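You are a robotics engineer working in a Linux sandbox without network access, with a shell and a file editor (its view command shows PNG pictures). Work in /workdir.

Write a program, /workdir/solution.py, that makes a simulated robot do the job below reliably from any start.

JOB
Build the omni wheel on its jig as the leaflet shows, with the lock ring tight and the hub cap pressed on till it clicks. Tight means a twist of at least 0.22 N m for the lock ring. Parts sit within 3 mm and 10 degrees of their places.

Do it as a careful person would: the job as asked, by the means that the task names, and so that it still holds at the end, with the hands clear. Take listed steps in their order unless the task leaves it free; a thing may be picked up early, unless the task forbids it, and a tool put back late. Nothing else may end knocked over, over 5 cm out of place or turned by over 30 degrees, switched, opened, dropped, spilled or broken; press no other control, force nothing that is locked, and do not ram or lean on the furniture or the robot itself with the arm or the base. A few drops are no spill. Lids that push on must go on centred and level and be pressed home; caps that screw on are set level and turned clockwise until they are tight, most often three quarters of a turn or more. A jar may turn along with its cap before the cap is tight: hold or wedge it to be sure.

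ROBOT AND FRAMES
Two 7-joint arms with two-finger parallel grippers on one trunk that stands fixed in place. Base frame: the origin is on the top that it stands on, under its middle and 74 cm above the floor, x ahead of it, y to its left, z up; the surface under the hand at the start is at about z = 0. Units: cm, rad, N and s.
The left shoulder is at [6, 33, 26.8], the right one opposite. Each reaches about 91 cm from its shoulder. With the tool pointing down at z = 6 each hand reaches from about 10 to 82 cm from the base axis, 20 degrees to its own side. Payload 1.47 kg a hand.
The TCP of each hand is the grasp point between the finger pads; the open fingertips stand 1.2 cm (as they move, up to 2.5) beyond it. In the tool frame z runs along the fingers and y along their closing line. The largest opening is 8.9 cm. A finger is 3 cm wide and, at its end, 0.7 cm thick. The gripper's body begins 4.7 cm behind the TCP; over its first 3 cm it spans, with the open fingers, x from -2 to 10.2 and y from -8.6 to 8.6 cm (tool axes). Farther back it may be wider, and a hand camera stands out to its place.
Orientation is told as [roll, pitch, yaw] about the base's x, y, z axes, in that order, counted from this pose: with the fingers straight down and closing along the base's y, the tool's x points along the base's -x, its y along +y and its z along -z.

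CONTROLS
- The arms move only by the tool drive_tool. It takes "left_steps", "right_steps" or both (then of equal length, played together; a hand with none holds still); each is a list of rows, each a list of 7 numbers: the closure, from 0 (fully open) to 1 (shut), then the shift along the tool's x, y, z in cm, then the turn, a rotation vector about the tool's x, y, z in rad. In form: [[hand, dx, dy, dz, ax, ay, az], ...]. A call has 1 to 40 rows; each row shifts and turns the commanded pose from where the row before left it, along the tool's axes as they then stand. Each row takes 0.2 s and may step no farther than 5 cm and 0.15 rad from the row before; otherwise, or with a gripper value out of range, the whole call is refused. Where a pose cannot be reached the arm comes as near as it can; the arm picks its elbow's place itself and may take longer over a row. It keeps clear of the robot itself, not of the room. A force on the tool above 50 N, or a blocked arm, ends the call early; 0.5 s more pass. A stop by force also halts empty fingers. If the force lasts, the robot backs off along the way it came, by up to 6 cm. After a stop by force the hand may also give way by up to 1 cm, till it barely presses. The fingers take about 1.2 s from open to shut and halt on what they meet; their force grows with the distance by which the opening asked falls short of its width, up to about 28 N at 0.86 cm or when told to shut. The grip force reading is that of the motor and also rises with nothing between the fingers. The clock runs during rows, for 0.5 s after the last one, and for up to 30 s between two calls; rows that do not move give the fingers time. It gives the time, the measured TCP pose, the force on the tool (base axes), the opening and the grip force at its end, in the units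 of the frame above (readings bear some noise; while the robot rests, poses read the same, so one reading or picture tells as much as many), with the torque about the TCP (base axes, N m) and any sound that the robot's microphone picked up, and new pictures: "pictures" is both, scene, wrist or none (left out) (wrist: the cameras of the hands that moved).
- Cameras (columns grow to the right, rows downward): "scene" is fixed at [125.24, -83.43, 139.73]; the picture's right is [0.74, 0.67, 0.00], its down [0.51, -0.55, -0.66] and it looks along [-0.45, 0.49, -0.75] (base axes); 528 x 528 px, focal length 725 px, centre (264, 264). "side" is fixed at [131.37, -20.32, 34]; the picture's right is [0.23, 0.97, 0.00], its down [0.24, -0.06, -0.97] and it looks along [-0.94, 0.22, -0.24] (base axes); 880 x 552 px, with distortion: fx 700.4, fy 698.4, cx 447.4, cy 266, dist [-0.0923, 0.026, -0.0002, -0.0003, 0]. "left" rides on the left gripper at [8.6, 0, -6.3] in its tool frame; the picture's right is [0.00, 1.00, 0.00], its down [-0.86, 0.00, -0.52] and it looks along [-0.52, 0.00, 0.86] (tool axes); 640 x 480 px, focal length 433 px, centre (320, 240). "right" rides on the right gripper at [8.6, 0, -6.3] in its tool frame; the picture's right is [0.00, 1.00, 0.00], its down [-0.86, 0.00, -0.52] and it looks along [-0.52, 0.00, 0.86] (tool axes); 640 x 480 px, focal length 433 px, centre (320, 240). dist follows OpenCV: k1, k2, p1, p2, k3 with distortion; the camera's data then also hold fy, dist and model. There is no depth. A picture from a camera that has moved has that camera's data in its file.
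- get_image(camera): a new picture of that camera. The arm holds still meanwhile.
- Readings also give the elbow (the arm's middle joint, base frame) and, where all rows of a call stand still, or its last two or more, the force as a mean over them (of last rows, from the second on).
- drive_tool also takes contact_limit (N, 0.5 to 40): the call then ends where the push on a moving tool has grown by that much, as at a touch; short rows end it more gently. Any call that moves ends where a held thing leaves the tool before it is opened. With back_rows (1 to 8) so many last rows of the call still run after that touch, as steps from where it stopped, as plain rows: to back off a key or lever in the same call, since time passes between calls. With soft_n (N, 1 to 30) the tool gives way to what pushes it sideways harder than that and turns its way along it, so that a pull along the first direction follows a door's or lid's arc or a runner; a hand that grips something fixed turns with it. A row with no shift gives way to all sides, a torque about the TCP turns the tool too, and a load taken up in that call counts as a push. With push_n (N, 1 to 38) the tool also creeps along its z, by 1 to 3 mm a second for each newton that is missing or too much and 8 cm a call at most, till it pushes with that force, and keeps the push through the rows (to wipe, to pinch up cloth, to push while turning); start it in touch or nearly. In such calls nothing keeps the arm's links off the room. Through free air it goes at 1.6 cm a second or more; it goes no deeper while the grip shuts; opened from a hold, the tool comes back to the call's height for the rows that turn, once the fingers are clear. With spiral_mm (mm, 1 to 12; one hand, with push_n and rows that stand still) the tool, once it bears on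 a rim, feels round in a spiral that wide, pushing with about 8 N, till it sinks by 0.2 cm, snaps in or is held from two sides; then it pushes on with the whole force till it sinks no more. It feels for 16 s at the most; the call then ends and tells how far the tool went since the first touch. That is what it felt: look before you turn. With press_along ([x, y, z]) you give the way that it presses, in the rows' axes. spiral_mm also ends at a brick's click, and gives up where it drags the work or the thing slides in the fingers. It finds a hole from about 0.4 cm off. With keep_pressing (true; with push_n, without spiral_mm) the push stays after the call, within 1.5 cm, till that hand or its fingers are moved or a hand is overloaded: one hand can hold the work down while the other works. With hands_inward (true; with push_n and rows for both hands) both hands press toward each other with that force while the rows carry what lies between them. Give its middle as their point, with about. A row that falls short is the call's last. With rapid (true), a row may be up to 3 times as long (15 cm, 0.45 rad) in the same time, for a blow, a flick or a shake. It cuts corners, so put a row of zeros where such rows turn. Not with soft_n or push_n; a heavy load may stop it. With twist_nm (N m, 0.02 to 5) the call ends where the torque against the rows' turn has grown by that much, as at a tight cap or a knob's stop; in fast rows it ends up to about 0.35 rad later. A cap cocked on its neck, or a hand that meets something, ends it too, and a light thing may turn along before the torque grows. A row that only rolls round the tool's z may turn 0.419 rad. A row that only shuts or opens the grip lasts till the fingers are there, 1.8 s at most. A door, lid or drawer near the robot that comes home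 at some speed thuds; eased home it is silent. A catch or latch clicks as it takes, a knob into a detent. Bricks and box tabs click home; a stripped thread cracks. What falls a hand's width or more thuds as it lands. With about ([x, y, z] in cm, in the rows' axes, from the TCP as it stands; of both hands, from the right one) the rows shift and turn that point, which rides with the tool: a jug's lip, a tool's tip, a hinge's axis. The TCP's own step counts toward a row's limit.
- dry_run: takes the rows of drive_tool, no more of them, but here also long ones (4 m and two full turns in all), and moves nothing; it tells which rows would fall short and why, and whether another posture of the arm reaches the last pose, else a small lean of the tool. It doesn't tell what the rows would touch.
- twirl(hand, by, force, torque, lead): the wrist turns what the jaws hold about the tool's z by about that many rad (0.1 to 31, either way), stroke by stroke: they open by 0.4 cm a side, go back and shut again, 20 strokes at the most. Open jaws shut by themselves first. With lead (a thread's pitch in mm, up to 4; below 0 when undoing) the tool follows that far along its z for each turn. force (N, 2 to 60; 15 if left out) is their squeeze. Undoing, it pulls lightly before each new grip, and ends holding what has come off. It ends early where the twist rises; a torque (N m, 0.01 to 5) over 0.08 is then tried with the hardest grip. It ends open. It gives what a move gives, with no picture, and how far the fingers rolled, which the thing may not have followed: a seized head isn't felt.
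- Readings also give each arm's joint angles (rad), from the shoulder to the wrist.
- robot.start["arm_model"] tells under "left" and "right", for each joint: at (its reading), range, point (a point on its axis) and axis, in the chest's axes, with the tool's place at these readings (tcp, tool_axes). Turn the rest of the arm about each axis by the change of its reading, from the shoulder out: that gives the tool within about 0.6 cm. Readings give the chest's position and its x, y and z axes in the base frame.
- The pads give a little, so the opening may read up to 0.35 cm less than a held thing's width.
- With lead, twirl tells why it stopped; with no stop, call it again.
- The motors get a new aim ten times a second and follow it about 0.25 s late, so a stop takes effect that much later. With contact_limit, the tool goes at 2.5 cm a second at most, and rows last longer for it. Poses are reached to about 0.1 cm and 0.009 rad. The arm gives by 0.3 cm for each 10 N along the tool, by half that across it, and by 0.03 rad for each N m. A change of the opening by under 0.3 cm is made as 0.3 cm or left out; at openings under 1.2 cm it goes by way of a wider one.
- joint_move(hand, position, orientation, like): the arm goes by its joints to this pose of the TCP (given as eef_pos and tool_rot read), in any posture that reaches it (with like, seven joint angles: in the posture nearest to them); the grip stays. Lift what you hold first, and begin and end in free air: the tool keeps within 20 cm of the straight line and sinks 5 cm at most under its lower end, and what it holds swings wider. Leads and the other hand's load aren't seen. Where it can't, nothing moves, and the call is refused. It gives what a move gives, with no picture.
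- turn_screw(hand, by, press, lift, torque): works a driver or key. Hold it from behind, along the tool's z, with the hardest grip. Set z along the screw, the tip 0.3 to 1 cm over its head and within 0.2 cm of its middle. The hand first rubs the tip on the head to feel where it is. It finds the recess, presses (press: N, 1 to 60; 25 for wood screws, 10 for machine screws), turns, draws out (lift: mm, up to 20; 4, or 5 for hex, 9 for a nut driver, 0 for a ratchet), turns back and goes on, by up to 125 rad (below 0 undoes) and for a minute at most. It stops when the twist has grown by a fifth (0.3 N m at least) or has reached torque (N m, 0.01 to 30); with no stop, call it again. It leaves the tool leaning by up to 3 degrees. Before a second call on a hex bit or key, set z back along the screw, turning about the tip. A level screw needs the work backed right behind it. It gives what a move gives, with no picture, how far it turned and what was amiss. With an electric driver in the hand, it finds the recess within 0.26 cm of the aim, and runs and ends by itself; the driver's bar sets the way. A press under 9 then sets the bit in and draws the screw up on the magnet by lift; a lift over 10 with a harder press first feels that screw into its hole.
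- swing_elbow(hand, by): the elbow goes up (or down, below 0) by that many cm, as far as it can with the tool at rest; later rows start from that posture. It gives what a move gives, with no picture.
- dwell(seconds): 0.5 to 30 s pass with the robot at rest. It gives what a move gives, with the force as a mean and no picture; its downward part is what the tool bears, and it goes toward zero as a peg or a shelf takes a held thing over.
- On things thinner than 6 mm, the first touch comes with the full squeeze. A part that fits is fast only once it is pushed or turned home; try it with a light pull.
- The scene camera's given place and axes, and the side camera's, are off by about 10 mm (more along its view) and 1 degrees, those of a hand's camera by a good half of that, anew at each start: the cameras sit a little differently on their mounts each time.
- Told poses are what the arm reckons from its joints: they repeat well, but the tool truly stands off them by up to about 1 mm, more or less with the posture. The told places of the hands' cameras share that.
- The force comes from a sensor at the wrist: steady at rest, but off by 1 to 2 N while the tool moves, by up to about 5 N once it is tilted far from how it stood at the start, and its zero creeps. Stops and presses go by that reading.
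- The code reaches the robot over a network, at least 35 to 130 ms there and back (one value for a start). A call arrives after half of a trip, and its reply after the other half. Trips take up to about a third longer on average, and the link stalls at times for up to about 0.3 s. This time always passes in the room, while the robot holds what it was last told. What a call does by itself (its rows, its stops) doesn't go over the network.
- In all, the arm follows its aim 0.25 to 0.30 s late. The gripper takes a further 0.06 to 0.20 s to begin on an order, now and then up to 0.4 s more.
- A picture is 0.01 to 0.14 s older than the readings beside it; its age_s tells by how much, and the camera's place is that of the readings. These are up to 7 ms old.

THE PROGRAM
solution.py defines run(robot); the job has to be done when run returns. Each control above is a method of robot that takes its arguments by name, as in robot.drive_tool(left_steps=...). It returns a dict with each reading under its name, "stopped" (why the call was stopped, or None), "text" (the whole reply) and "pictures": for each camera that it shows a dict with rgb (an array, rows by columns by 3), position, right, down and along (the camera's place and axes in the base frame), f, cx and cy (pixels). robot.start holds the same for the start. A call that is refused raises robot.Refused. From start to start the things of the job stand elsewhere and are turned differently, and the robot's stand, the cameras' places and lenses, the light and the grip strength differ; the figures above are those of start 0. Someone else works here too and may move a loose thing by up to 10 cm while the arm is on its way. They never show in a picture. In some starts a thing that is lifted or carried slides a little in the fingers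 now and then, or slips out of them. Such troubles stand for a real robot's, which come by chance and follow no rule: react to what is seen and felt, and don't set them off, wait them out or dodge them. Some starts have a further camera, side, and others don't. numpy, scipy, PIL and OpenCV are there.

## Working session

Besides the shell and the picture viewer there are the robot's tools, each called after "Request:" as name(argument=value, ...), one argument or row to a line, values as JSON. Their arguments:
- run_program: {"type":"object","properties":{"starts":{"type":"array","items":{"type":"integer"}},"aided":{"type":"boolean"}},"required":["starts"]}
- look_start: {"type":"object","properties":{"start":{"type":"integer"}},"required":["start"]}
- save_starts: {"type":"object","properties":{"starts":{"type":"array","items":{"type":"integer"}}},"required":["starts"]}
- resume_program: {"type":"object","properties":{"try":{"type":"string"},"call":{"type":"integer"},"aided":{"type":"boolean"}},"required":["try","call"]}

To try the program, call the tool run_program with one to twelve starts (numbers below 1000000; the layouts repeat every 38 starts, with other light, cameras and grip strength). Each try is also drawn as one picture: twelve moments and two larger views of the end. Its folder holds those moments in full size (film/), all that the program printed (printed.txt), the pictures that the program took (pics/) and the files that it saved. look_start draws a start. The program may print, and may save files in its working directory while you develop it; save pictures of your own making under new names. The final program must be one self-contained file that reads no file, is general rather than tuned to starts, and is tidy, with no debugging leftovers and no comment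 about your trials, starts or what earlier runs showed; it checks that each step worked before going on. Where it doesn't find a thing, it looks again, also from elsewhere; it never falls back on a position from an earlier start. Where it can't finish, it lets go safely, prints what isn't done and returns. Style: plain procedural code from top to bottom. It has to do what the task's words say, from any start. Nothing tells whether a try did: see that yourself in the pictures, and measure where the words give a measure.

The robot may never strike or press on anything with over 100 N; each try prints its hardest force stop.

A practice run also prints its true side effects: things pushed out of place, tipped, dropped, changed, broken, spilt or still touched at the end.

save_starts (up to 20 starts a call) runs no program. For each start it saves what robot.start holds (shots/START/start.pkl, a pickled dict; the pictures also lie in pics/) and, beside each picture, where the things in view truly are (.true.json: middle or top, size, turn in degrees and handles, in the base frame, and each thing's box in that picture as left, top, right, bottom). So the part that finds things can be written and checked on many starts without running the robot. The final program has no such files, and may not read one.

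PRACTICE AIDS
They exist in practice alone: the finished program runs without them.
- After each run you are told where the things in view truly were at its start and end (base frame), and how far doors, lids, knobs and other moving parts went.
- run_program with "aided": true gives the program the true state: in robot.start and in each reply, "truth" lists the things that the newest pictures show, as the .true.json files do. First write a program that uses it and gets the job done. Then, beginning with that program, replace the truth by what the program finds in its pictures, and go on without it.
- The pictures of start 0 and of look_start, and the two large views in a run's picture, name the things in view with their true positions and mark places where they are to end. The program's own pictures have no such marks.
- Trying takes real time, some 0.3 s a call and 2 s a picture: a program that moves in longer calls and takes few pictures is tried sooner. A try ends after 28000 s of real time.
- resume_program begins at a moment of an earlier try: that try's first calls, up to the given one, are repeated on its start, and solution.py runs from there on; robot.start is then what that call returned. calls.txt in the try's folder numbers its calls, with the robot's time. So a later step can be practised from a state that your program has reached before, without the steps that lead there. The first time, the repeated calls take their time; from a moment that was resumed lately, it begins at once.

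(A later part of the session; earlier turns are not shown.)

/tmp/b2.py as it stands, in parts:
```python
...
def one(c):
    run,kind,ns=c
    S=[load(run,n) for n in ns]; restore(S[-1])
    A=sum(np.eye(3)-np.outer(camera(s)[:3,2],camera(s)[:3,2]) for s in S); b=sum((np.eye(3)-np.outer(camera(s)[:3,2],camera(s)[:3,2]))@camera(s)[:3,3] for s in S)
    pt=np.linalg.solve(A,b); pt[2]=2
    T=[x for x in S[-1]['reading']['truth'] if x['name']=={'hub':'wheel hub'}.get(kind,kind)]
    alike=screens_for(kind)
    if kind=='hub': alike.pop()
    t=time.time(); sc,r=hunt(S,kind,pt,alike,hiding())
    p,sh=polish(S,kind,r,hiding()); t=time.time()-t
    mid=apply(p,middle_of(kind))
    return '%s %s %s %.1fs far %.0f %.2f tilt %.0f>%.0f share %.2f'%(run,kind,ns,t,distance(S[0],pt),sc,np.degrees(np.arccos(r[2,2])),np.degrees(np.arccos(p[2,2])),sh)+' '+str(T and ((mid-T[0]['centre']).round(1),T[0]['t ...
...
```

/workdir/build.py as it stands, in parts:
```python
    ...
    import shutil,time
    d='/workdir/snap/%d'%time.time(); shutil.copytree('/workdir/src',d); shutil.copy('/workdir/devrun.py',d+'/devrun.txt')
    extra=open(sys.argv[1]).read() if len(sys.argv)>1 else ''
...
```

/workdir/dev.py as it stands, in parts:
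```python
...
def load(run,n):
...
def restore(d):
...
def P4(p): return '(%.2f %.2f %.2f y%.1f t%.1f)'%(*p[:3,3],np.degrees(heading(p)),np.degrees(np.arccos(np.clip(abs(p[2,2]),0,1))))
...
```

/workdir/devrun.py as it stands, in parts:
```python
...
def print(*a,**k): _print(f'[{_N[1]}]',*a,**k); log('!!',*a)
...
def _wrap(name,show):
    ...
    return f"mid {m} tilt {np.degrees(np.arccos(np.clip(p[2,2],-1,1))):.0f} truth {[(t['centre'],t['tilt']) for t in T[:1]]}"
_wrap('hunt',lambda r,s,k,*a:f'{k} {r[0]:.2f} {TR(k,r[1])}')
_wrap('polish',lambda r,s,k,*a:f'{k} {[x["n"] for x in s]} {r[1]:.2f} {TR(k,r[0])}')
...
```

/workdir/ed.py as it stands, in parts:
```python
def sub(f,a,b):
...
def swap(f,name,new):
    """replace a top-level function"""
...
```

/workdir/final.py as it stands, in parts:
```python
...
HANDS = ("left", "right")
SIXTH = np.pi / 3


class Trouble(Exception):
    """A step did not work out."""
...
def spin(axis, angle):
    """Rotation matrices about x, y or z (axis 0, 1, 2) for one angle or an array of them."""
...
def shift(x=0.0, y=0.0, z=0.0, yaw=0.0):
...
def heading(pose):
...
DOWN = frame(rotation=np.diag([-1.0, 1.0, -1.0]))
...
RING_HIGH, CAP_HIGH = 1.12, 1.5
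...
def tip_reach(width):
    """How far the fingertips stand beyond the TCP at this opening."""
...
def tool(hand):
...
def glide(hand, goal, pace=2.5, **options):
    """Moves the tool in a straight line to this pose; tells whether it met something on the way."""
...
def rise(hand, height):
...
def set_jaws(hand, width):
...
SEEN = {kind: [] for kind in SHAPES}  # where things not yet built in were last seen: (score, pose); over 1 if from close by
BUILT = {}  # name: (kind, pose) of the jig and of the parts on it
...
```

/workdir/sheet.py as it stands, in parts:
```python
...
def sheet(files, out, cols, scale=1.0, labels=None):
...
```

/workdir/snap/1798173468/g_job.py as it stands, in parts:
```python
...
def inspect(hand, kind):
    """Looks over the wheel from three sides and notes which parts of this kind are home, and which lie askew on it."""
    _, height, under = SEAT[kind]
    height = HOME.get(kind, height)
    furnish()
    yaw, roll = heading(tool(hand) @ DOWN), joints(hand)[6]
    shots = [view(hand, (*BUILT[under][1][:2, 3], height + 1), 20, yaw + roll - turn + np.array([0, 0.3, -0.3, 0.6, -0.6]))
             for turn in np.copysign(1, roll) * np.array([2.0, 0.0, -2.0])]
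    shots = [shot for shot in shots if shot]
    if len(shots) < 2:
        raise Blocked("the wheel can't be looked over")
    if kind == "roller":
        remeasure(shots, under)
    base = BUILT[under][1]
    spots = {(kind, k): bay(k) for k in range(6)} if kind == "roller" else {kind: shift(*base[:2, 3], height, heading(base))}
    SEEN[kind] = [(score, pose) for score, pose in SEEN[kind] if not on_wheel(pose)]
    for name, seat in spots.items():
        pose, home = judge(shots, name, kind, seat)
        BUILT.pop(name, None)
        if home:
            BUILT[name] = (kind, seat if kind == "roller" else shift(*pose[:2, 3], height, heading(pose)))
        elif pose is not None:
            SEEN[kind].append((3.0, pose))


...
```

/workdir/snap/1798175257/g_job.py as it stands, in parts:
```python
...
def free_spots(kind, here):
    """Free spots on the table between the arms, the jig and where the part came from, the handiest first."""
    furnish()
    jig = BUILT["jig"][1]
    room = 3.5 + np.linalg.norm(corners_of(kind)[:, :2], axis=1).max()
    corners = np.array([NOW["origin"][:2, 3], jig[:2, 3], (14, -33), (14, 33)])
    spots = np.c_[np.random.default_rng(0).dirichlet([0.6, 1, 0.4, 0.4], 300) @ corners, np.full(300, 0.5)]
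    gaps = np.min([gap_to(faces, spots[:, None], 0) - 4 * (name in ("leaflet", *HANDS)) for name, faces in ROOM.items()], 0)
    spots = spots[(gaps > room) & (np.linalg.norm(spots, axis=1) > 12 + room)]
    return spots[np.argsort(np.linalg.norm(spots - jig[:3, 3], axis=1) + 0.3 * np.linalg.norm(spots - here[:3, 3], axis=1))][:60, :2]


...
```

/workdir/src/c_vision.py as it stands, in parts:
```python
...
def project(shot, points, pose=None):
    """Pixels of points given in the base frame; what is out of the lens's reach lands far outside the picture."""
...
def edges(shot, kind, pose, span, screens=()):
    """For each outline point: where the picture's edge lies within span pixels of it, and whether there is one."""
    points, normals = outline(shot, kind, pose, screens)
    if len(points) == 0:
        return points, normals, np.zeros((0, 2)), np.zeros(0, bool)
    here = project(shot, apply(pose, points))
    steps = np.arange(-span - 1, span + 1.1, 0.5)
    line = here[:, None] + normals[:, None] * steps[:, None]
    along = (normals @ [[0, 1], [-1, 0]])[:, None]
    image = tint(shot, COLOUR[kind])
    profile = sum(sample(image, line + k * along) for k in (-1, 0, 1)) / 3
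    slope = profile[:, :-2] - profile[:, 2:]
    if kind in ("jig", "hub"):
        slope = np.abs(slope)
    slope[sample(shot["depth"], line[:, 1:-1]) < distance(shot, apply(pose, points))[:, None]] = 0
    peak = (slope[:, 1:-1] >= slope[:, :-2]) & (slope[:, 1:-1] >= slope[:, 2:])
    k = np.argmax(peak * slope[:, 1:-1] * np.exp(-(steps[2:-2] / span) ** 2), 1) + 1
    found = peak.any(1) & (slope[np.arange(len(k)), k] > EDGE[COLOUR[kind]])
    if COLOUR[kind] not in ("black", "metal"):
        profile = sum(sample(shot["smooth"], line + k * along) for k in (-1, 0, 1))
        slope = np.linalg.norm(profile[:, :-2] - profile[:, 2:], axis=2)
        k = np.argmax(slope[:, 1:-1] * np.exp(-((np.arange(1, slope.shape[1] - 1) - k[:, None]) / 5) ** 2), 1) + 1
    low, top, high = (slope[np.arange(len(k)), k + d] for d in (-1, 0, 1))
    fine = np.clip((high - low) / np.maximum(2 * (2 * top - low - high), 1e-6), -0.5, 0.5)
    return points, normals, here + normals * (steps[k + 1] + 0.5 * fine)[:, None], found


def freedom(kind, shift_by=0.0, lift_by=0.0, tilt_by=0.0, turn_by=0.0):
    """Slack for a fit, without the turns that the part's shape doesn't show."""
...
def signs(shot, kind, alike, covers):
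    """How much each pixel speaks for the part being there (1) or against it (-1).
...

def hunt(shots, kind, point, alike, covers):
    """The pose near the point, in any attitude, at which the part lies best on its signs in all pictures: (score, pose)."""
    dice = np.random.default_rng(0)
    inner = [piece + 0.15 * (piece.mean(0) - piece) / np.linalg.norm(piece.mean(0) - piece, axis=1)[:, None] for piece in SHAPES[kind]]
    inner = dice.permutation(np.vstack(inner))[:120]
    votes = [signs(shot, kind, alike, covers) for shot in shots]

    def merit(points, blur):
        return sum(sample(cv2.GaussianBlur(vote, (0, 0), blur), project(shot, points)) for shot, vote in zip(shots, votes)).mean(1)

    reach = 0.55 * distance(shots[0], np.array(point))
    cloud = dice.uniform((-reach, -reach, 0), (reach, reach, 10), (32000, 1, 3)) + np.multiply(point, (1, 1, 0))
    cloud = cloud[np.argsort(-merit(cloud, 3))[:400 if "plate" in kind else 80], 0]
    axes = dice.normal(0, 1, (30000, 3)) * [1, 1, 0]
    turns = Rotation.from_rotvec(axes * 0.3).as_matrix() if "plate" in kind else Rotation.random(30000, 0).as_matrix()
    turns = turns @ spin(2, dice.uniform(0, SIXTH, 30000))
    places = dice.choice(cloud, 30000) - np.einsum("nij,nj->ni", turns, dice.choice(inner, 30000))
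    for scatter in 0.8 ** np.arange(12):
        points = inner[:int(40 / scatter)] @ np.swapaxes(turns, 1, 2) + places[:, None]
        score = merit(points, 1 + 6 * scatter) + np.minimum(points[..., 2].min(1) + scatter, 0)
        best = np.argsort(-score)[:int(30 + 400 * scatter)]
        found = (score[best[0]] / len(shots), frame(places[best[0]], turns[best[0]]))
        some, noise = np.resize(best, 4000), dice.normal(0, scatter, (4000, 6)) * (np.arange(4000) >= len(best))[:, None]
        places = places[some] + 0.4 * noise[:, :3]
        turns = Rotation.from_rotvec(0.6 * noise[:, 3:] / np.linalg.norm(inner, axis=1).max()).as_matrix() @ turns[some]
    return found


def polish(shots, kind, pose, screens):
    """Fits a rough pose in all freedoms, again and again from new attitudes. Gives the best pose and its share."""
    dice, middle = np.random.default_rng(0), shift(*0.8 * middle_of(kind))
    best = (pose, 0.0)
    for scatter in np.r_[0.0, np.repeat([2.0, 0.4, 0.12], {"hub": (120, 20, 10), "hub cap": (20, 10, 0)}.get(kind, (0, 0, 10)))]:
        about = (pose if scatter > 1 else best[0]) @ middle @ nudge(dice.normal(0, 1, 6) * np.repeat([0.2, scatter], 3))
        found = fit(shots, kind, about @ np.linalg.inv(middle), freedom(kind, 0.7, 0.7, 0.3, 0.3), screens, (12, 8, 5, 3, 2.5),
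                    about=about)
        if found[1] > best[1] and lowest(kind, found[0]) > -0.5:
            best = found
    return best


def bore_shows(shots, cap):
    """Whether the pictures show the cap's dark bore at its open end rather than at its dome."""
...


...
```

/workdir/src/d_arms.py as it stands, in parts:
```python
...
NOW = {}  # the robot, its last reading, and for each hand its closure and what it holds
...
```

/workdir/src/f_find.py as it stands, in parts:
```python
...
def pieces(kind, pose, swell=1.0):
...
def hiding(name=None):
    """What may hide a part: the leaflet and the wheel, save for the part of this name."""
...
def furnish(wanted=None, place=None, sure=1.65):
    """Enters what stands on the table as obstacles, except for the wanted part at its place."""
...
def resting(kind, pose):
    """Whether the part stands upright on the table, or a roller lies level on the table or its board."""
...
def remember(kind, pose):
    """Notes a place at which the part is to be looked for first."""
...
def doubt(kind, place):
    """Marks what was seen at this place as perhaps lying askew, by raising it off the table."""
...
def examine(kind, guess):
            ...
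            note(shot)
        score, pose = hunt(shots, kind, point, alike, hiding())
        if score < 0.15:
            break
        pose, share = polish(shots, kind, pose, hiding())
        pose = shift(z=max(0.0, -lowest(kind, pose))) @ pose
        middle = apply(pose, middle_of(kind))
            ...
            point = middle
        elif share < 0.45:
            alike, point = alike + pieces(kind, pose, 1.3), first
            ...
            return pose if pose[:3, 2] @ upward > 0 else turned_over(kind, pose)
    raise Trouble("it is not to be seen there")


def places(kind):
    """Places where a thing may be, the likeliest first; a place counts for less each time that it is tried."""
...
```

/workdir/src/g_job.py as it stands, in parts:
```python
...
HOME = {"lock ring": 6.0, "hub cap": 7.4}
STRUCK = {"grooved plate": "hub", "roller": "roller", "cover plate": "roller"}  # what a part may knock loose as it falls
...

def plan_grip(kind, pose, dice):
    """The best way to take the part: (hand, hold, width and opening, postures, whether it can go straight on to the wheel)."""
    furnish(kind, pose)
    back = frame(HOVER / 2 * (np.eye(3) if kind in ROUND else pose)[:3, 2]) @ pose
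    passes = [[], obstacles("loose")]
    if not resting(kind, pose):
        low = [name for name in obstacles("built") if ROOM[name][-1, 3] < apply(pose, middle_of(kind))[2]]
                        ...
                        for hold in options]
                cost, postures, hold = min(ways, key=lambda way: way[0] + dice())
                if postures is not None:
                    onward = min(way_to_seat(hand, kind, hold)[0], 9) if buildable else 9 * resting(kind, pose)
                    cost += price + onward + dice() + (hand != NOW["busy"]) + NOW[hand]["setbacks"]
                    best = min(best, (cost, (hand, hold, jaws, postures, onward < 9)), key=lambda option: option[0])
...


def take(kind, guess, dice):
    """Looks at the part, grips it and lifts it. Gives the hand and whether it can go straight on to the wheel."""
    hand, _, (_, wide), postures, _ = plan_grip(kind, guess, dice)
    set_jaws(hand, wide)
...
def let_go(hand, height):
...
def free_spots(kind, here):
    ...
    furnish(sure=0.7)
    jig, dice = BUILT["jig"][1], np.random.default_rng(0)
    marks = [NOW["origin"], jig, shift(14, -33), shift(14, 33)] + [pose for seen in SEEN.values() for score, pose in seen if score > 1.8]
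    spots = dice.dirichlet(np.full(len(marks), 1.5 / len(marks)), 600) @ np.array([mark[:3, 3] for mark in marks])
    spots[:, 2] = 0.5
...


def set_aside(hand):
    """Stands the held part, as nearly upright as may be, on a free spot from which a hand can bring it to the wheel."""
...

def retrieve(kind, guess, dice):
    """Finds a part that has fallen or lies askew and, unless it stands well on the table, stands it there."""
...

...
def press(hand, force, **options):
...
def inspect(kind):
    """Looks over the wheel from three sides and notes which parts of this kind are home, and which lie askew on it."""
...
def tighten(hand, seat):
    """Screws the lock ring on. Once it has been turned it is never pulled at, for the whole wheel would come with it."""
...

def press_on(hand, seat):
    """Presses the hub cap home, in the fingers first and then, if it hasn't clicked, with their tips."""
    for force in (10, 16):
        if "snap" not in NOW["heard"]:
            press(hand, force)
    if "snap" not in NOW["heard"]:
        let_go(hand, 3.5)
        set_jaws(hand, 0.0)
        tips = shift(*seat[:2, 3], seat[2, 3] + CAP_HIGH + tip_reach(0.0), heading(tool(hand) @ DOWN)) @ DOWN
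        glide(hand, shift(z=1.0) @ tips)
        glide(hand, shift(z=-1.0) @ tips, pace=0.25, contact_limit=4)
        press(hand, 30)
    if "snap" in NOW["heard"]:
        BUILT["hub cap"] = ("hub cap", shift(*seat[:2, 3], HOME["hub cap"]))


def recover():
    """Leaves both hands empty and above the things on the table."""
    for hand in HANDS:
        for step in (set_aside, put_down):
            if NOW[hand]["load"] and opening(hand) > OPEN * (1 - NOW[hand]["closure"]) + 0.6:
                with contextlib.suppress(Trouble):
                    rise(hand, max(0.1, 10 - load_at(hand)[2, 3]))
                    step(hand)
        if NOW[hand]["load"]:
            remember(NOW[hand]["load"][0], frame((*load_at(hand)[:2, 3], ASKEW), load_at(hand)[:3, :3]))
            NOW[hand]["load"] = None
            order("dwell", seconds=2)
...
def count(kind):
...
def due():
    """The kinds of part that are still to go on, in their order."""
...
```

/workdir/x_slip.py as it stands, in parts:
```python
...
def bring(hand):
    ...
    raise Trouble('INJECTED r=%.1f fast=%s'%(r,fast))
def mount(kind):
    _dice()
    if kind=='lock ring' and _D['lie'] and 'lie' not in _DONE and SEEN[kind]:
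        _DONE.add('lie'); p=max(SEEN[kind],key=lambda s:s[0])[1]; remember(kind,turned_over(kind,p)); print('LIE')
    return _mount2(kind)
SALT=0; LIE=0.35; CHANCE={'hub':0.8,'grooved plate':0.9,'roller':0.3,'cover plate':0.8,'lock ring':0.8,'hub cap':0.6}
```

```bash
cd /workdir; cat > /tmp/b3.py <<'E'
exec(open('/workdir/dev.py').read())
ims=[]
for run,ns in (('023_start11',[20,21,22]),('025_start11',[17,18,19]),('023_start22',[17,18,19]),('023_start15',[19,20,21])):
    for n in ns:
        s=load(run,n); restore(s)
        T=[x for x in s['reading']['truth'] if x['name']=='wheel hub'][0]; print(run,n,T['centre'],T['tilt'],T['foot_top_z'],P4(BUILT['jig'][1]))
        uv=project(s,np.array([T['centre']]))[0]
        im=((s['rgb'][:,:,::-1]/255.)**.7*280).clip(0,255).astype(np.uint8); h=70 if n>18 or run!='025_start11' else 130
        if run=='025_start11': h=130
        ims.append(cv2.resize(cv2.getRectSubPix(im,(2*h,2*h),tuple(map(float,uv))),(330,330),interpolation=cv2.INTER_CUBIC))
sheet(ims,'/tmp/a.png',6,0.8)
E
python3 /tmp/b3.py
```

```text
023_start11 20 [37.3, -20.6, 4.4] 24 [1.0, 7.9] (36.51 -24.98 -0.00 y89.9 t0.0)
023_start11 21 [37.3, -20.6, 4.4] 24 [1.0, 7.9] (36.51 -24.98 -0.00 y89.9 t0.0)
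023_start11 22 [37.3, -20.6, 4.4] 24 [1.0, 7.9] (36.51 -24.98 -0.00 y89.9 t0.0)
025_start11 17 [37.7, -21.1, 4.5] 29 [1.0, 8.0] (36.53 -24.98 0.00 y90.1 t0.0)
025_start11 18 [37.7, -21.1, 4.5] 29 [1.0, 8.0] (36.53 -24.98 0.00 y90.1 t0.0)
025_start11 19 [37.7, -21.1, 4.5] 29 [1.0, 8.0] (36.53 -24.98 0.00 y90.1 t0.0)
023_start22 17 [35.2, -7.6, 3.8] 0 [1.0, 6.6] (31.54 -14.96 0.00 y90.3 t0.0)
023_start22 18 [35.2, -7.6, 3.8] 0 [1.0, 6.6] (31.54 -14.96 0.00 y90.3 t0.0)
023_start22 19 [35.2, -7.6, 3.8] 0 [1.0, 6.6] (31.54 -14.96 0.00 y90.3 t0.0)
023_start15 19 [45.6, -22.4, 3.3] 57 [-0.7, 7.3] (31.53 -25.12 -0.00 y89.9 t0.0)
023_start15 20 [45.6, -22.4, 3.3] 57 [-0.7, 7.3] (31.53 -25.12 -0.00 y89.9 t0.0)
023_start15 21 [45.6, -22.4, 3.3] 57 [-0.7, 7.3] (31.53 -25.12 -0.00 y89.9 t0.0)
```

View /tmp/a.png

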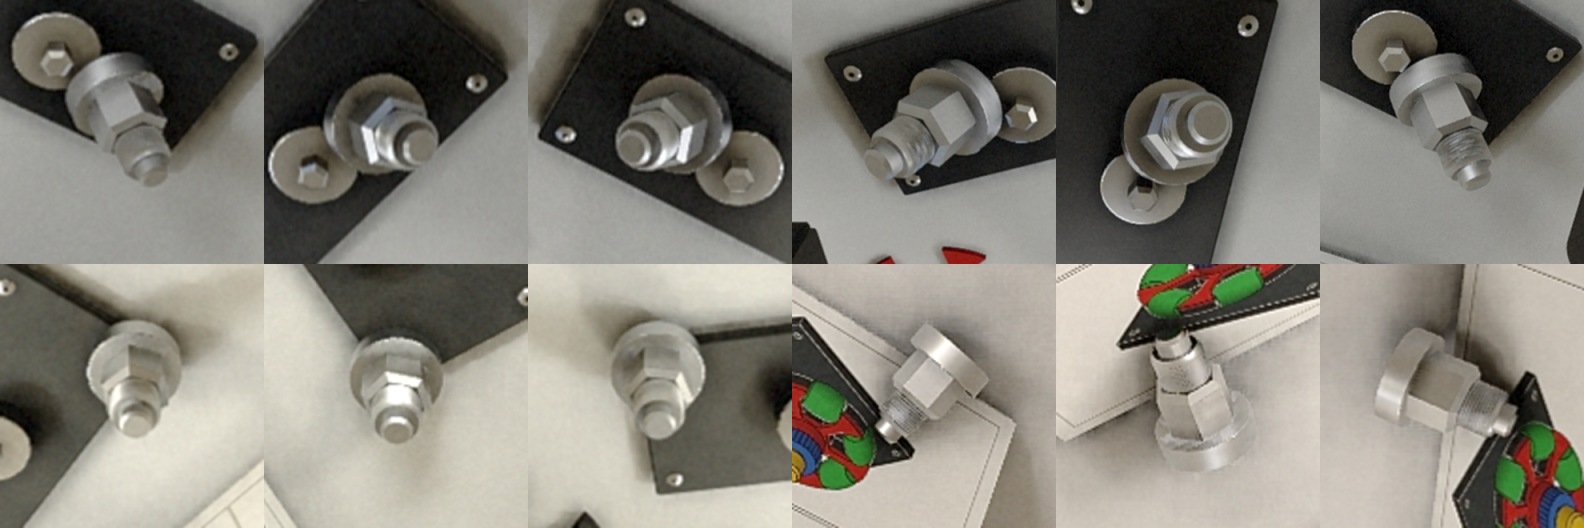

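```bash
cd /workdir; cat > /tmp/e4.py <<'E'
from ed import *
sub('c','''def hunt(shots, kind, point, alike, covers):
    """The pose near the point, in any attitude, at which the part lies best on its signs in all pictures: (score, pose)."""
''','''def hunt(shots, votes, kind, point, lean):
    """The pose near the point, leaning by about so much, at which the part lies best on its signs: (score, pose)."""
''')
sub('c','''    votes = [signs(shot, kind, alike, covers) for shot in shots]
''','')
sub('c','''    axes = dice.normal(0, 1, (30000, 3)) * [1, 1, 0]
    turns = Rotation.from_rotvec(axes * 0.3).as_matrix() if "plate" in kind else Rotation.random(30000, 0).as_matrix()
    turns = turns @ spin(2, dice.uniform(0, SIXTH, 30000))
''','''    turns = Rotation.from_rotvec(dice.normal(0, lean, (30000, 3)) * [1, 1, 0]).as_matrix() @ spin(2, dice.uniform(0, np.pi, 30000))
''')
sub('c','"hub": (120, 20, 10)','"hub": (60, 20, 10)')
sub('c','''def bore_shows(''','''def search(shots, kind, point, alike, covers):
    """The pose of a part that lies anyhow near the point, and the share of its outline that shows; None if nothing does."""
    votes = [signs(shot, kind, alike, covers) for shot in shots]
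    rough = [hunt(shots, votes, kind, point, lean) for lean in ((0.3,) if "plate" in kind else (0.2, 1.3))]
    found = [polish(shots, kind, pose, covers) for score, pose in rough if score > max(0.15, 0.5 * rough[-1][0])]
    return max(found, key=lambda item: item[1], default=(None, 0.0))


def bore_shows(''')
sub('f','''        score, pose = hunt(shots, kind, point, alike, hiding())
        if score < 0.15:
            break
        pose, share = polish(shots, kind, pose, hiding())
''','''        pose, share = search(shots, kind, point, alike, hiding())
        if pose is None:
            break
''')
E
PYTHONPATH=. python3 /tmp/e4.py
python3 - <<'E'
s=open('/tmp/b2.py').read()
s=s.replace("""sc,r=hunt(S,kind,pt,alike,hiding())
    p,sh=polish(S,kind,r,hiding());""","""p,sh=search(S,kind,pt,alike,hiding()); p=np.eye(4) if p is None else p; sc,r=0,p;""")
open('/tmp/b2.py','w').write(s)
s=open('/workdir/devrun.py').read()
s=s.replace("_wrap('hunt',lambda r,s,k,*a:","_wrap('hunt',lambda r,s,v,k,*a:")
open('/workdir/devrun.py','w').write(s)
E
time python3 /tmp/b2.py | cut -c1-150
```

```text
019_start15 grooved plate [24, 25, 26] 2.5s far 22 0.00 tilt 18>18 share 0.58 (array([ 0. , -0. , -0.1]), 18, 'off 0')
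020_start21 grooved plate [23, 24, 25] 2.3s far 22 0.00 tilt 17>17 share 0.76 (array([ 0. ,  0. , -0.1]), 17, 'off 8')
020_start22 cover plate [89, 90, 91] 2.7s far 23 0.00 tilt 27>27 share 0.86 (array([ 0.1,  0.1, -0.1]), 27, 'off 10')
021_start0 grooved plate [22, 23, 24] 2.3s far 22 0.00 tilt 7>7 share 0.67 (array([-0.1, -0.1, -0.1]), 7, 'off 15')
021_start2 grooved plate [24, 25, 26] 2.4s far 30 0.00 tilt 8>8 share 0.62 (array([-0. , -0.1, -0.1]), 8, 'off 6')
021_start2 grooved plate [27, 28, 29] 2.4s far 25 0.00 tilt 8>8 share 0.60 (array([-0.1, -0.1, -0.1]), 8, 'off 0')
021_start3 grooved plate [26, 27, 28] 2.6s far 22 0.00 tilt 69>69 share 0.66 (array([ 0. ,  0. , -0.1]), 69, 'off 2')
021_start34 cover plate [78, 79, 80] 2.7s far 30 0.00 tilt 6>6 share 0.94 (array([ 0.1, -0. , -0. ]), 6, 'off 7')
021_start34 cover plate [81, 82, 83] 2.8s far 25 0.00 tilt 6>6 share 0.92 (array([ 0., -0., -0.]), 6, 'off 0')
021_start36 hub cap [100, 101, 102] 5.8s far 30 0.00 tilt 8>8 share 0.84 (array([ 0. , -0.1, -0. ]), 12, 'off 1')
021_start37 grooved plate [22, 23, 24] 2.3s far 22 0.00 tilt 5>5 share 0.56 (array([ 0.1, -0. , -0.2]), 6, 'off 9')
021_start5 grooved plate [22, 23, 24] 2.3s far 30 0.00 tilt 7>7 share 0.68 (array([ 0.1,  0.1, -0.1]), 7, 'off 4')
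021_start6 cover plate [82, 83, 84] 2.6s far 30 0.00 tilt 9>9 share 0.87 (array([-0. ,  0.1, -0.1]), 9, 'off 0')
022_start11 hub cap [35, 36, 37] 2.6s far 30 0.00 tilt 0>0 share 0.00 (array([-63.5, -27. ,  73.4]), 90, 'off 47')
022_start13 hub [14, 15, 16] 2.7s far 30 0.00 tilt 0>0 share 0.00 (array([-4.5, 12.9,  1.2]), 108, 'off 32')
022_start13 hub [17, 18, 19] 10.6s far 26 0.00 tilt 108>108 share 0.89 (array([ 0.1, -0. , -0.1]), 108, 'off 0')
022_start13 lock ring [24, 25, 26] 2.8s far 30 0.00 tilt 20>20 share 0.90 (array([ 0. , -0. , -0.2]), 20, 'off 6')
022_start13 lock ring [27, 28, 29] 2.9s far 25 0.00 tilt 20>20 share 0.92 (array([ 0. , -0.1, -0.2]), 20, 'off 0')
022_start13 hub cap [33, 34, 35] 3.9s far 30 0.00 tilt 88>88 share 0.93 (array([-0. , -0. , -0.1]), 90, 'off 7')
022_start13 hub cap [36, 37, 38] 3.9s far 25 0.00 tilt 91>91 share 0.97 (array([-0. , -0. , -0.1]), 90, 'off 0')
022_start14 hub [19, 20, 21] 9.9s far 30 0.00 tilt 0>0 share 0.73 (array([ 0. ,  0. , -0.1]), 0, 'off 5')
022_start14 lock ring [25, 26, 27] 2.8s far 30 0.00 tilt 2>2 share 0.94 (array([-0.1,  0. , -0.2]), 180, 'off 13')
022_start14 lock ring [28, 29] 1.9s far 25 0.00 tilt 3>3 share 0.88 (array([-0. ,  0.1, -0.2]), 180, 'off 1')
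022_start14 hub cap [33, 34, 35] 4.0s far 30 0.00 tilt 177>177 share 0.99 (array([ 0.1, -0. , -0.2]), 180, 'off 5')
022_start16 lock ring [33, 34, 35] 2.9s far 30 0.00 tilt 1>1 share 1.00 (array([-0. ,  0. , -0.1]), 180, 'off 14')
022_start16 lock ring [36, 37, 38] 2.9s far 25 0.00 tilt 1>1 share 0.97 (array([ 0. , -0. , -0.1]), 180, 'off 0')
022_start24 hub [14, 15, 16] 10.6s far 30 0.00 tilt 108>108 share 0.84 (array([-0.1,  0.1, -0. ]), 108, 'off 11')
022_start24 hub [17, 18, 19] 10.6s far 26 0.00 tilt 108>108 share 0.85 (array([-0. ,  0.1, -0. ]), 108, 'off 0')
022_start24 lock ring [23, 24, 25] 3.1s far 30 0.00 tilt 0>0 share 0.96 (array([-0. ,  0. , -0.1]), 180, 'off 10')
022_start24 lock ring [26, 27, 28] 2.9s far 25 0.00 tilt 1>1 share 0.99 (array([ 0. ,  0. , -0.1]), 180, 'off 0')
022_start24 hub cap [32, 33, 34] 4.0s far 30 0.00 tilt 175>175 share 0.97 (array([-0.1,  0. , -0.1]), 180, 'off 8')
022_start24 hub cap [35, 36, 37] 3.9s far 25 0.00 tilt 174>174 share 0.93 (array([-0.1,  0. , -0.1]), 180, 'off 0')
022_start30 hub [14, 15, 16] 10.0s far 30 0.00 tilt 108>108 share 0.76 (array([ 0.1,  0.1, -0.1]), 108, 'off 11')
022_start30 hub [17, 18, 19] 10.2s far 26 0.00 tilt 108>108 share 0.81 (array([ 0.1,  0. , -0.1]), 108, 'off 0')
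022_start30 lock ring [23, 24, 25] 2.8s far 30 0.00 tilt 89>89 share 0.88 (array([ 0. , -0.1, -0.1]), 90, 'off 9')
022_start30 lock ring [26, 27, 28] 2.6s far 26 0.00 tilt 89>89 share 0.96 (array([ 0. , -0.1, -0.1]), 90, 'off 0')
022_start30 hub cap [32, 33, 34] 3.4s far 30 0.00 tilt 137>137 share 0.67 (array([0.3, 5.2, 9.3]), 0, 'off 21')
022_start30 hub cap [36, 37, 38] 3.8s far 25 0.00 tilt 2>2 share 1.00 (array([-0. ,  0.1, -0.2]), 0, 'off 0')
022_start7 lock ring [23, 24, 25] 2.7s far 30 0.00 tilt 1>1 share 0.99 (array([-0.1, -0. , -0.1]), 180, 'off 8')
022_start7 lock ring [26, 27, 28] 2.7s far 25 0.00 tilt 1>1 share 1.00 (array([-0. , -0. , -0.2]), 180, 'off 0')
022_start7 hub cap [32, 33, 34] 3.6s far 30 0.00 tilt 173>173 share 0.97 (array([-0.1, -0.1, -0.1]), 180, 'off 5')
022_start7 hub cap [35, 36, 37] 3.6s far 25 0.00 tilt 174>174 share 0.94 (array([-0.1, -0.1, -0.1]), 180, 'off 0')
022_start8 hub [18, 19, 20] 9.9s far 30 0.00 tilt 1>1 share 0.82 (array([-0. , -0.1, -0.1]), 0, 'off 3')
022_start8 lock ring [31, 32, 33] 2.6s far 30 0.00 tilt 14>14 share 0.92 (array([-0. ,  0.1, -0.2]), 14, 'off 11')
022_start8 lock ring [34, 35, 36] 2.8s far 25 0.00 tilt 13>13 share 0.92 (array([-0. ,  0.1, -0.2]), 14, 'off 0')
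022_start8 hub cap [40, 41, 42] 3.8s far 30 0.00 tilt 176>176 share 0.95 (array([ 0. ,  0.1, -0.1]), 180, 'off 10')
022_start8 hub cap [43, 44, 45] 3.7s far 25 0.00 tilt 177>177 share 0.99 (array([ 0. ,  0.1, -0.1]), 180, 'off 0')
023_start0 hub [17, 18, 19] 9.8s far 38 0.00 tilt 1>1 share 0.77 (array([-0. , -0. , -0.1]), 0, 'off 0')
023_start11 hub [20, 21, 22] 9.4s far 38 0.00 tilt 126>126 share 0.57 (array([-0.6, -2.2, -2.4]), 24, 'off 4')
023_start13 cover plate [83, 84, 85] 2.4s far 38 0.00 tilt 5>5 share 0.97 (array([-0. , -0.1, -0.1]), 5, 'off 14')
023_start15 hub [19, 20, 21] 8.8s far 38 0.00 tilt 103>103 share 0.81 (array([0.7, 1.6, 0.3]), 57, 'off 9')
023_start16 hub [17, 18, 19] 9.6s far 38 0.00 tilt 108>108 share 0.84 (array([-0. , -0. , -0.1]), 108, 'off 18')
023_start21 hub [18, 19, 20] 9.0s far 38 0.00 tilt 0>0 share 0.83 (array([ 0.1, -0. , -0. ]), 0, 'off 9')
023_start22 hub [17, 18, 19] 9.5s far 38 0.00 tilt 1>1 share 0.76 (array([ 0.1,  0.2, -0.2]), 0, 'off 0')
023_start24 hub [17, 18, 19] 9.1s far 38 0.00 tilt 114>114 share 0.92 (array([ 0.1, -0. , -0.1]), 114, 'off 8')
023_start27 hub [17, 18, 19] 9.3s far 38 0.00 tilt 108>108 share 0.82 (array([-0.1,  0.1, -0.1]), 108, 'off 16')
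023_start3 hub [17, 18, 19] 9.5s far 38 0.00 tilt 1>1 share 0.78 (array([ 0.1, -0.1, -0.1]), 0, 'off 9')
023_start37 hub [17, 18, 19] 9.4s far 38 0.00 tilt 108>108 share 0.81 (array([ 0. ,  0. , -0.2]), 108, 'off 18')
023_start7 grooved plate [25, 26, 27] 2.2s far 38 0.00 tilt 7>7 share 0.61 (array([-0.1, -0. , -0.1]), 7, 'off 12')
025_start0 hub [17, 18, 19] 9.0s far 38 0.00 tilt 1>1 share 0.78 (array([-0. , -0.1, -0.1]), 0, 'off 0')
025_start0 hub [20, 21, 22] 9.2s far 25 0.00 tilt 0>0 share 0.85 (array([-0.1, -0. , -0.1]), 0, 'off 13')
025_start0 hub [26, 27, 28] 10.3s far 25 0.00 tilt 0>0 share 0.76 (array([-0. , -0.1, -0.1]), 0, 'off 0')
025_start0 hub [44, 45, 46] 10.2s far 25 0.00 tilt 0>0 share 0.79 (array([-0. , -0.1, -0.1]), 0, 'off 0')
025_start0 hub [53, 54, 55] 10.8s far 25 0.00 tilt 0>0 share 0.75 (array([-0. , -0.1, -0.1]), 0, 'off 2')
025_start0 hub [59, 60, 61] 10.5s far 25 0.00 tilt 1>1 share 0.76 (array([-0.1, -0. , -0.1]), 0, 'off 14')
025_start11 hub [20, 21, 22] 10.2s far 38 0.00 tilt 29>29 share 0.86 (array([-0.1,  0. , -0.1]), 29, 'off 4')
025_start13 cover plate [81, 82, 83] 2.5s far 38 0.00 tilt 27>27 share 0.98 (array([ 0. , -0. , -0.1]), 27, 'off 14')
025_start13 cover plate [84, 85, 86] 2.6s far 25 0.00 tilt 28>28 share 0.93 (array([ 0.1, -0.1, -0.1]), 27, 'off 0')
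025_start13 lock ring [98, 99, 100] 3.6s far 38 0.00 tilt 0>0 share 1.00 (array([-0.1,  0. , -0.2]), 0, 'off 0')
025_start13 lock ring [101, 102, 103] 3.6s far 23 0.00 tilt 1>1 share 1.00 (array([-0. ,  0. , -0.2]), 0, 'off 0')
025_start13 lock ring [104, 105, 106] 3.0s far 38 0.00 tilt 90>90 share 0.88 (array([ 0. , -0.1, -0.2]), 90, 'off 1')
025_start13 lock ring [107, 108, 109] 3.6s far 24 0.00 tilt 90>90 share 1.00 (array([-0. , -0.1, -0.1]), 90, 'off 0')
025_start13 lock ring [110, 111, 112] 3.6s far 38 0.00 tilt 2>2 share 1.00 (array([-0. , -0. , -0.2]), 180, 'off 0')
025_start13 lock ring [113, 114, 115] 3.7s far 23 0.00 tilt 1>1 share 1.00 (array([-0. , -0. , -0.2]), 180, 'off 0')
025_start13 hub cap [130, 131, 132] 5.8s far 38 0.00 tilt 2>2 share 0.95 []
025_start13 hub cap [133, 134, 135] 5.9s far 23 0.00 tilt 2>2 share 0.95 []
025_start7 grooved plate [25, 26, 27] 2.2s far 38 0.00 tilt 6>6 share 0.56 (array([-0.1,  0.1, -0.1]), 6, 'off 3')
025_start7 grooved plate [28, 29, 30] 2.5s far 23 0.00 tilt 6>6 share 0.57 (array([-0.1,  0.1, -0.1]), 6, 'off 0')
025_start7 grooved plate [31, 32, 33] 2.2s far 38 0.00 tilt 0>0 share 0.84 (array([ 0.1,  0. , -0.1]), 0, 'off 2')
025_start7 grooved plate [34, 35, 36] 2.3s far 23 0.00 tilt 0>0 share 0.86 (array([ 0. ,  0. , -0.1]), 0, 'off 0')
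025_start7 cover plate [104, 105, 106] 2.5s far 38 0.00 tilt 28>28 share 0.87 (array([-0.1,  0. , -0.1]), 28, 'off 9')
025_start7 cover plate [107, 108, 109] 2.6s far 25 0.00 tilt 28>28 share 0.85 (array([-0.1,  0. , -0.1]), 28, 'off 0')
real	3m29.949s
user	6m38.880s
sys	0m12.539s
```

```bash
cd /workdir; cat > /tmp/b4.py <<'E'
import os; os.environ['OMP_NUM_THREADS']='1'
exec(open('/workdir/dev.py').read())
cv2.setNumThreads(1)
import re,sys
from multiprocessing import Pool
cases=[]
for f in sorted(glob.glob('runs/025*/log.txt')+glob.glob('runs/020*/log.txt')):
    for l in open(f):
        m=re.search(r'fit (judge|take|seen_in_hand|remeasure) (roller|cover plate|lock ring|hub cap) (\[.*?\]) \((\S+) (\S+) (\S+) y(\S+) t(\S+)\) (\S+)',l)
        if m and float(m[8])<3: cases.append((f.split('/')[1],m[1],m[2],eval(m[3]),shift(*map(float,m.groups()[3:6]),np.radians(float(m[7]))),float(m[9])))
cases=[c for i,c in enumerate(cases) if c[2]!='roller' and (c[1]=='judge' or i%3==0) or i%8==0]
def one(c):
    run,fn,kind,ns,p,sh=c
    S=[load(run,n) for n in ns]; d=S[-1]
    if 'state' in d: restore(d)
    NOW.setdefault('leaflet',np.zeros((4,3)))
    scr=[] if fn=='seen_in_hand' else [x for k,part in BUILT.items() if part[0]!=kind for x in pieces(*part,1.03)]
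    return run,fn,kind,ns,sh,fit(S,kind,p,freedom(kind,.3,.3,.05,.1),scr,(3,2.5))[1]
with Pool(2) as P: R=P.map(one,cases,4)
pickle.dump(R,open(sys.argv[1],'wb')); print(len(R))
E
python3 /tmp/b4.py /tmp/r0.pkl
cat > /tmp/e5.py <<'E'
from ed import *
sub('c','''    if COLOUR[kind] not in ("black", "metal"):
''','''    if COLOUR[kind] not in ("black", "metal"):
        found &= np.maximum.accumulate(profile, 1)[np.arange(len(k)), k] > 0.12
''')
E
PYTHONPATH=. python3 /tmp/e5.py; python3 /tmp/b4.py /tmp/r1.pkl; python3 - <<'E'
import pickle,numpy as np
A,B=[pickle.load(open(f'/tmp/r{i}.pkl','rb')) for i in (0,1)]
d=np.array([b[-1]-a[-1] for a,b in zip(A,B)]); print(np.percentile(d,[1,5,25,50]))
for a,b in zip(A,B):
    if b[-1]-a[-1]<-0.05: print(a[:4],'%.2f %.2f %.2f'%(a[4],a[5],b[5]))
E
```

```text
328
328
[-0.19580268 -0.10364358 -0.00985887  0.        ]
('020_start20', 'seen_in_hand', 'roller', [45]) 0.89 0.87 0.78
('020_start20', 'judge', 'lock ring', [88, 89, 90]) 0.82 0.82 0.76
('020_start20', 'remeasure', 'lock ring', [94]) 0.82 0.90 0.72
('020_start23', 'seen_in_hand', 'roller', [38]) 0.85 0.88 0.79
('020_start23', 'seen_in_hand', 'roller', [52]) 0.94 0.97 0.87
('020_start23', 'judge', 'lock ring', [102, 103, 104]) 0.86 0.88 0.78
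('020_start24', 'take', 'roller', [29]) 0.99 1.00 0.94
('020_start24', 'seen_in_hand', 'roller', [38]) 0.99 0.99 0.84
('020_start24', 'judge', 'lock ring', [88, 89, 90]) 0.88 0.86 0.72
('020_start25', 'seen_in_hand', 'roller', [31]) 0.92 0.93 0.85
('020_start25', 'seen_in_hand', 'roller', [39]) 0.83 0.84 0.78
('020_start25', 'take', 'roller', [53]) 0.94 0.94 0.89
('020_start25', 'seen_in_hand', 'roller', [61]) 1.00 1.00 0.90
('020_start25', 'seen_in_hand', 'roller', [70]) 0.84 0.84 0.78
('020_start25', 'judge', 'lock ring', [88, 89, 90]) 0.88 0.88 0.80
('020_start25', 'remeasure', 'lock ring', [94]) 0.92 0.87 0.64
('020_start26', 'seen_in_hand', 'roller', [29]) 0.93 0.93 0.83
('020_start26', 'judge', 'lock ring', [89, 90, 91]) 0.84 0.84 0.73
('020_start26', 'remeasure', 'lock ring', [95]) 0.87 0.87 0.70
('020_start28', 'take', 'roller', [31]) 0.89 0.89 0.79
('020_start28', 'seen_in_hand', 'roller', [71]) 0.91 0.90 0.82
('020_start28', 'judge', 'lock ring', [90, 91, 92]) 0.86 0.90 0.79
('020_start28', 'remeasure', 'lock ring', [96]) 0.90 0.89 0.64
('020_start29', 'seen_in_hand', 'roller', [53]) 0.94 0.94 0.88
('020_start29', 'judge', 'roller', [70, 71, 72]) 0.06 0.06 0.00
('020_start29', 'judge', 'lock ring', [94, 95, 96]) 0.89 0.86 0.76
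('020_start29', 'remeasure', 'lock ring', [103]) 0.89 0.94 0.74
('020_start30', 'judge', 'lock ring', [88, 89, 90]) 0.79 0.80 0.67
('020_start31', 'seen_in_hand', 'roller', [30]) 0.98 0.98 0.87
('020_start31', 'seen_in_hand', 'roller', [39]) 0.94 0.94 0.85
('020_start31', 'take', 'roller', [61]) 0.96 0.93 0.83
('020_start31', 'seen_in_hand', 'roller', [69]) 0.96 0.95 0.83
('025_start13', 'take', 'roller', [37]) 0.94 0.94 0.83
('025_start13', 'seen_in_hand', 'roller', [45]) 0.96 0.96 0.83
('025_start13', 'seen_in_hand', 'roller', [53]) 0.95 0.96 0.84
('025_start13', 'judge', 'lock ring', [121, 122, 123]) 0.43 0.43 0.00
```

```bash
cd /workdir; sed -i 's/np.arange(len(k)), k\] > 0.12/np.arange(len(k)), k] > 0.03/' src/c_vision.py; python3 /tmp/b4.py /tmp/r1.pkl; python3 - <<'E'
import pickle,numpy as np
A,B=[pickle.load(open(f'/tmp/r{i}.pkl','rb')) for i in (0,1)]
d=np.array([b[-1]-a[-1] for a,b in zip(A,B)]); print(np.percentile(d,[1,5,25,50]))
for a,b in zip(A,B):
    if b[-1]-a[-1]<-0.05: print(a[:4],'%.2f %.2f %.2f'%(a[4],a[5],b[5]))
E
```

```text
328
[-0.15533455 -0.05194805  0.          0.        ]
('020_start20', 'remeasure', 'lock ring', [94]) 0.82 0.90 0.75
('020_start23', 'seen_in_hand', 'roller', [52]) 0.94 0.97 0.91
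('020_start23', 'judge', 'lock ring', [102, 103, 104]) 0.86 0.88 0.81
('020_start24', 'take', 'roller', [29]) 0.99 1.00 0.95
('020_start24', 'judge', 'lock ring', [88, 89, 90]) 0.88 0.86 0.80
('020_start25', 'judge', 'lock ring', [88, 89, 90]) 0.88 0.88 0.80
('020_start25', 'remeasure', 'lock ring', [94]) 0.92 0.87 0.68
('020_start26', 'judge', 'lock ring', [89, 90, 91]) 0.84 0.84 0.76
('020_start26', 'remeasure', 'lock ring', [95]) 0.87 0.87 0.71
('020_start28', 'seen_in_hand', 'roller', [71]) 0.91 0.90 0.84
('020_start28', 'judge', 'lock ring', [90, 91, 92]) 0.86 0.90 0.82
('020_start28', 'remeasure', 'lock ring', [96]) 0.90 0.89 0.68
('020_start29', 'judge', 'roller', [70, 71, 72]) 0.06 0.06 0.00
('020_start29', 'judge', 'lock ring', [94, 95, 96]) 0.89 0.86 0.81
('020_start29', 'remeasure', 'lock ring', [103]) 0.89 0.94 0.81
('020_start30', 'judge', 'lock ring', [88, 89, 90]) 0.79 0.80 0.71
('025_start13', 'seen_in_hand', 'roller', [45]) 0.96 0.96 0.91
('025_start13', 'judge', 'lock ring', [121, 122, 123]) 0.43 0.43 0.00
```

```bash
cd /workdir; cat > /tmp/e6.py <<'E'
from ed import *
swap('g','press_on','''def press_on(hand, seat):
    """Presses the hub cap home, in the fingers first and then, if it hasn't clicked, with their tips."""
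    for force in (10, 16):
        if "snap" not in NOW["heard"]:
            press(hand, force)
    let_go(hand, 6)
    if "snap" not in NOW["heard"]:
        set_jaws(hand, 0.0)
        tips = shift(*seat[:2, 3], seat[2, 3] + CAP_HIGH + tip_reach(0.0), heading(tool(hand) @ DOWN)) @ DOWN
        glide(hand, shift(z=1.0) @ tips)
        glide(hand, shift(z=-1.0) @ tips, pace=0.25, contact_limit=4)
        press(hand, 30)
        rise(hand, 6)
    if "snap" in NOW["heard"]:
        BUILT["hub cap"] = ("hub cap", shift(*seat[:2, 3], HOME["hub cap"]))


def build_in(hand):
    """Puts the held part on its seat and gives the seat. The lock ring stays in the fingers, to be screwed on."""
    kind, NOW["heard"] = NOW[hand]["load"][0], ""
    seat = bring(hand)
    if kind == "hub cap":
        press_on(hand, seat)
    elif kind != "lock ring":
        let_go(hand, 6)
    return seat
''')
swap('g','mount','''def mount(kind):
    """Fetches one part of this kind and builds it in, trying again where a step fails."""
    before = count(kind)
    for hand in HANDS:
        NOW[hand]["setbacks"] = 0
    for attempt, guess in zip(range(24), places(kind)):
        direct, seat = False, None
        try:
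            if resting(kind, guess):
                hand, direct = take(kind, guess, 0.3 * attempt)
                if direct:
                    seat = build_in(hand)
                else:
                    set_aside(hand)
            else:
                retrieve(kind, guess, 0.3 * attempt)
                if kind in STRUCK:
                    inspect(STRUCK[kind])
        except Trouble as trouble:
            print(f"{kind}: {trouble}")
            if isinstance(trouble, Blocked):
                NOW[NOW["busy"]]["setbacks"] += 5
            else:
                doubt(kind, guess)
            recover()
        if kind == "lock ring" and seat is not None:
            tighten(hand, seat)
        elif kind != "lock ring" and direct and count(kind) == before:
            inspect(kind)
        if count(kind) > before:
            SEEN[kind] = [(score, pose) for score, pose in SEEN[kind] if kind == "roller" and resting(kind, pose)]
        elif seat is not None:
            print(f"{kind}: it isn't home")
            remember(kind, seat)
        if count(kind) > before or due()[0] != kind:
            return
    raise Trouble(f"the {kind} could not be put on")
''')
s=open('/workdir/src/g_job.py').read()
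s=s.replace('def plan_grip(kind, pose, dice):','def plan_grip(kind, pose, variety):').replace('def take(kind, guess, dice):','def take(kind, guess, variety):').replace('def retrieve(kind, guess, dice):','def retrieve(kind, guess, variety):')
s=s.replace('plan_grip(kind, guess, dice)','plan_grip(kind, guess, variety)').replace('plan_grip(kind, pose, dice)','plan_grip(kind, pose, variety)')
s=s.replace('way[0] + dice())','way[0] + DICE.uniform(0, variety))').replace('onward + dice() +','onward + DICE.uniform(0, variety) +')
s=s.replace('''whether it can go straight on to the wheel)."""
    furnish(kind, pose)''','''whether it can go straight on to the wheel).

    With variety, ways that cost up to so much more get their chance too.
    """
    furnish(kind, pose)''')
s=s.replace('''    jig, dice = BUILT["jig"][1], np.random.default_rng(0)
''','''    jig = BUILT["jig"][1]
''').replace('spots = dice.dirichlet','spots = DICE.dirichlet')
open('/workdir/src/g_job.py','w').write(s)
s=open('/workdir/src/c_vision.py').read()
s=s.replace('    dice = np.random.default_rng(0)\n','').replace('dice, middle = np.random.default_rng(0), shift(','middle = shift(').replace('dice.','DICE.')
open('/workdir/src/c_vision.py','w').write(s)
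s=open('/workdir/src/d_arms.py').read()
s=s.replace('    dice = np.random.default_rng(0)\n','').replace('dice.','DICE.')
open('/workdir/src/d_arms.py','w').write(s)
sub('a','SIXTH = np.pi / 3\n','SIXTH = np.pi / 3\nDICE = np.random.default_rng(0)\n')
sub('f','''        pose, share = search(shots, kind, point, alike, hiding())
''','''        pose, share = search(shots, kind, point, alike, hiding()[1:])
''')
sub('f','elif share < 0.45:','elif share < (0.45 if kind == "grooved plate" else 0.62):')
sub('f','''    raise Trouble("it is not to be seen there")''','''    SEEN[kind].append((1.0, guess))
    raise Trouble("it is not to be seen there")''')
sub('f','np.array([2.0, 0.0, -2.0])]','(np.array([2.0, 0.0, -2.0]) + DICE.uniform(-0.3, 0.3))]')
E
PYTHONPATH=. python3 /tmp/e6.py; grep -n 'dice' src/*.py; python3 build.py x_slip.py; python3 lint.py | tail -20
```

```text
src/d_arms.py:213:            total, before = dijkstra(length, indices=1, return_predecessors=True)
1741 lines
shadows places in hunt
shadows count in beads
shadows tool in solve
shadows order in posture
shadows count in rows_to
unused {'beads'}
long lines 14
```

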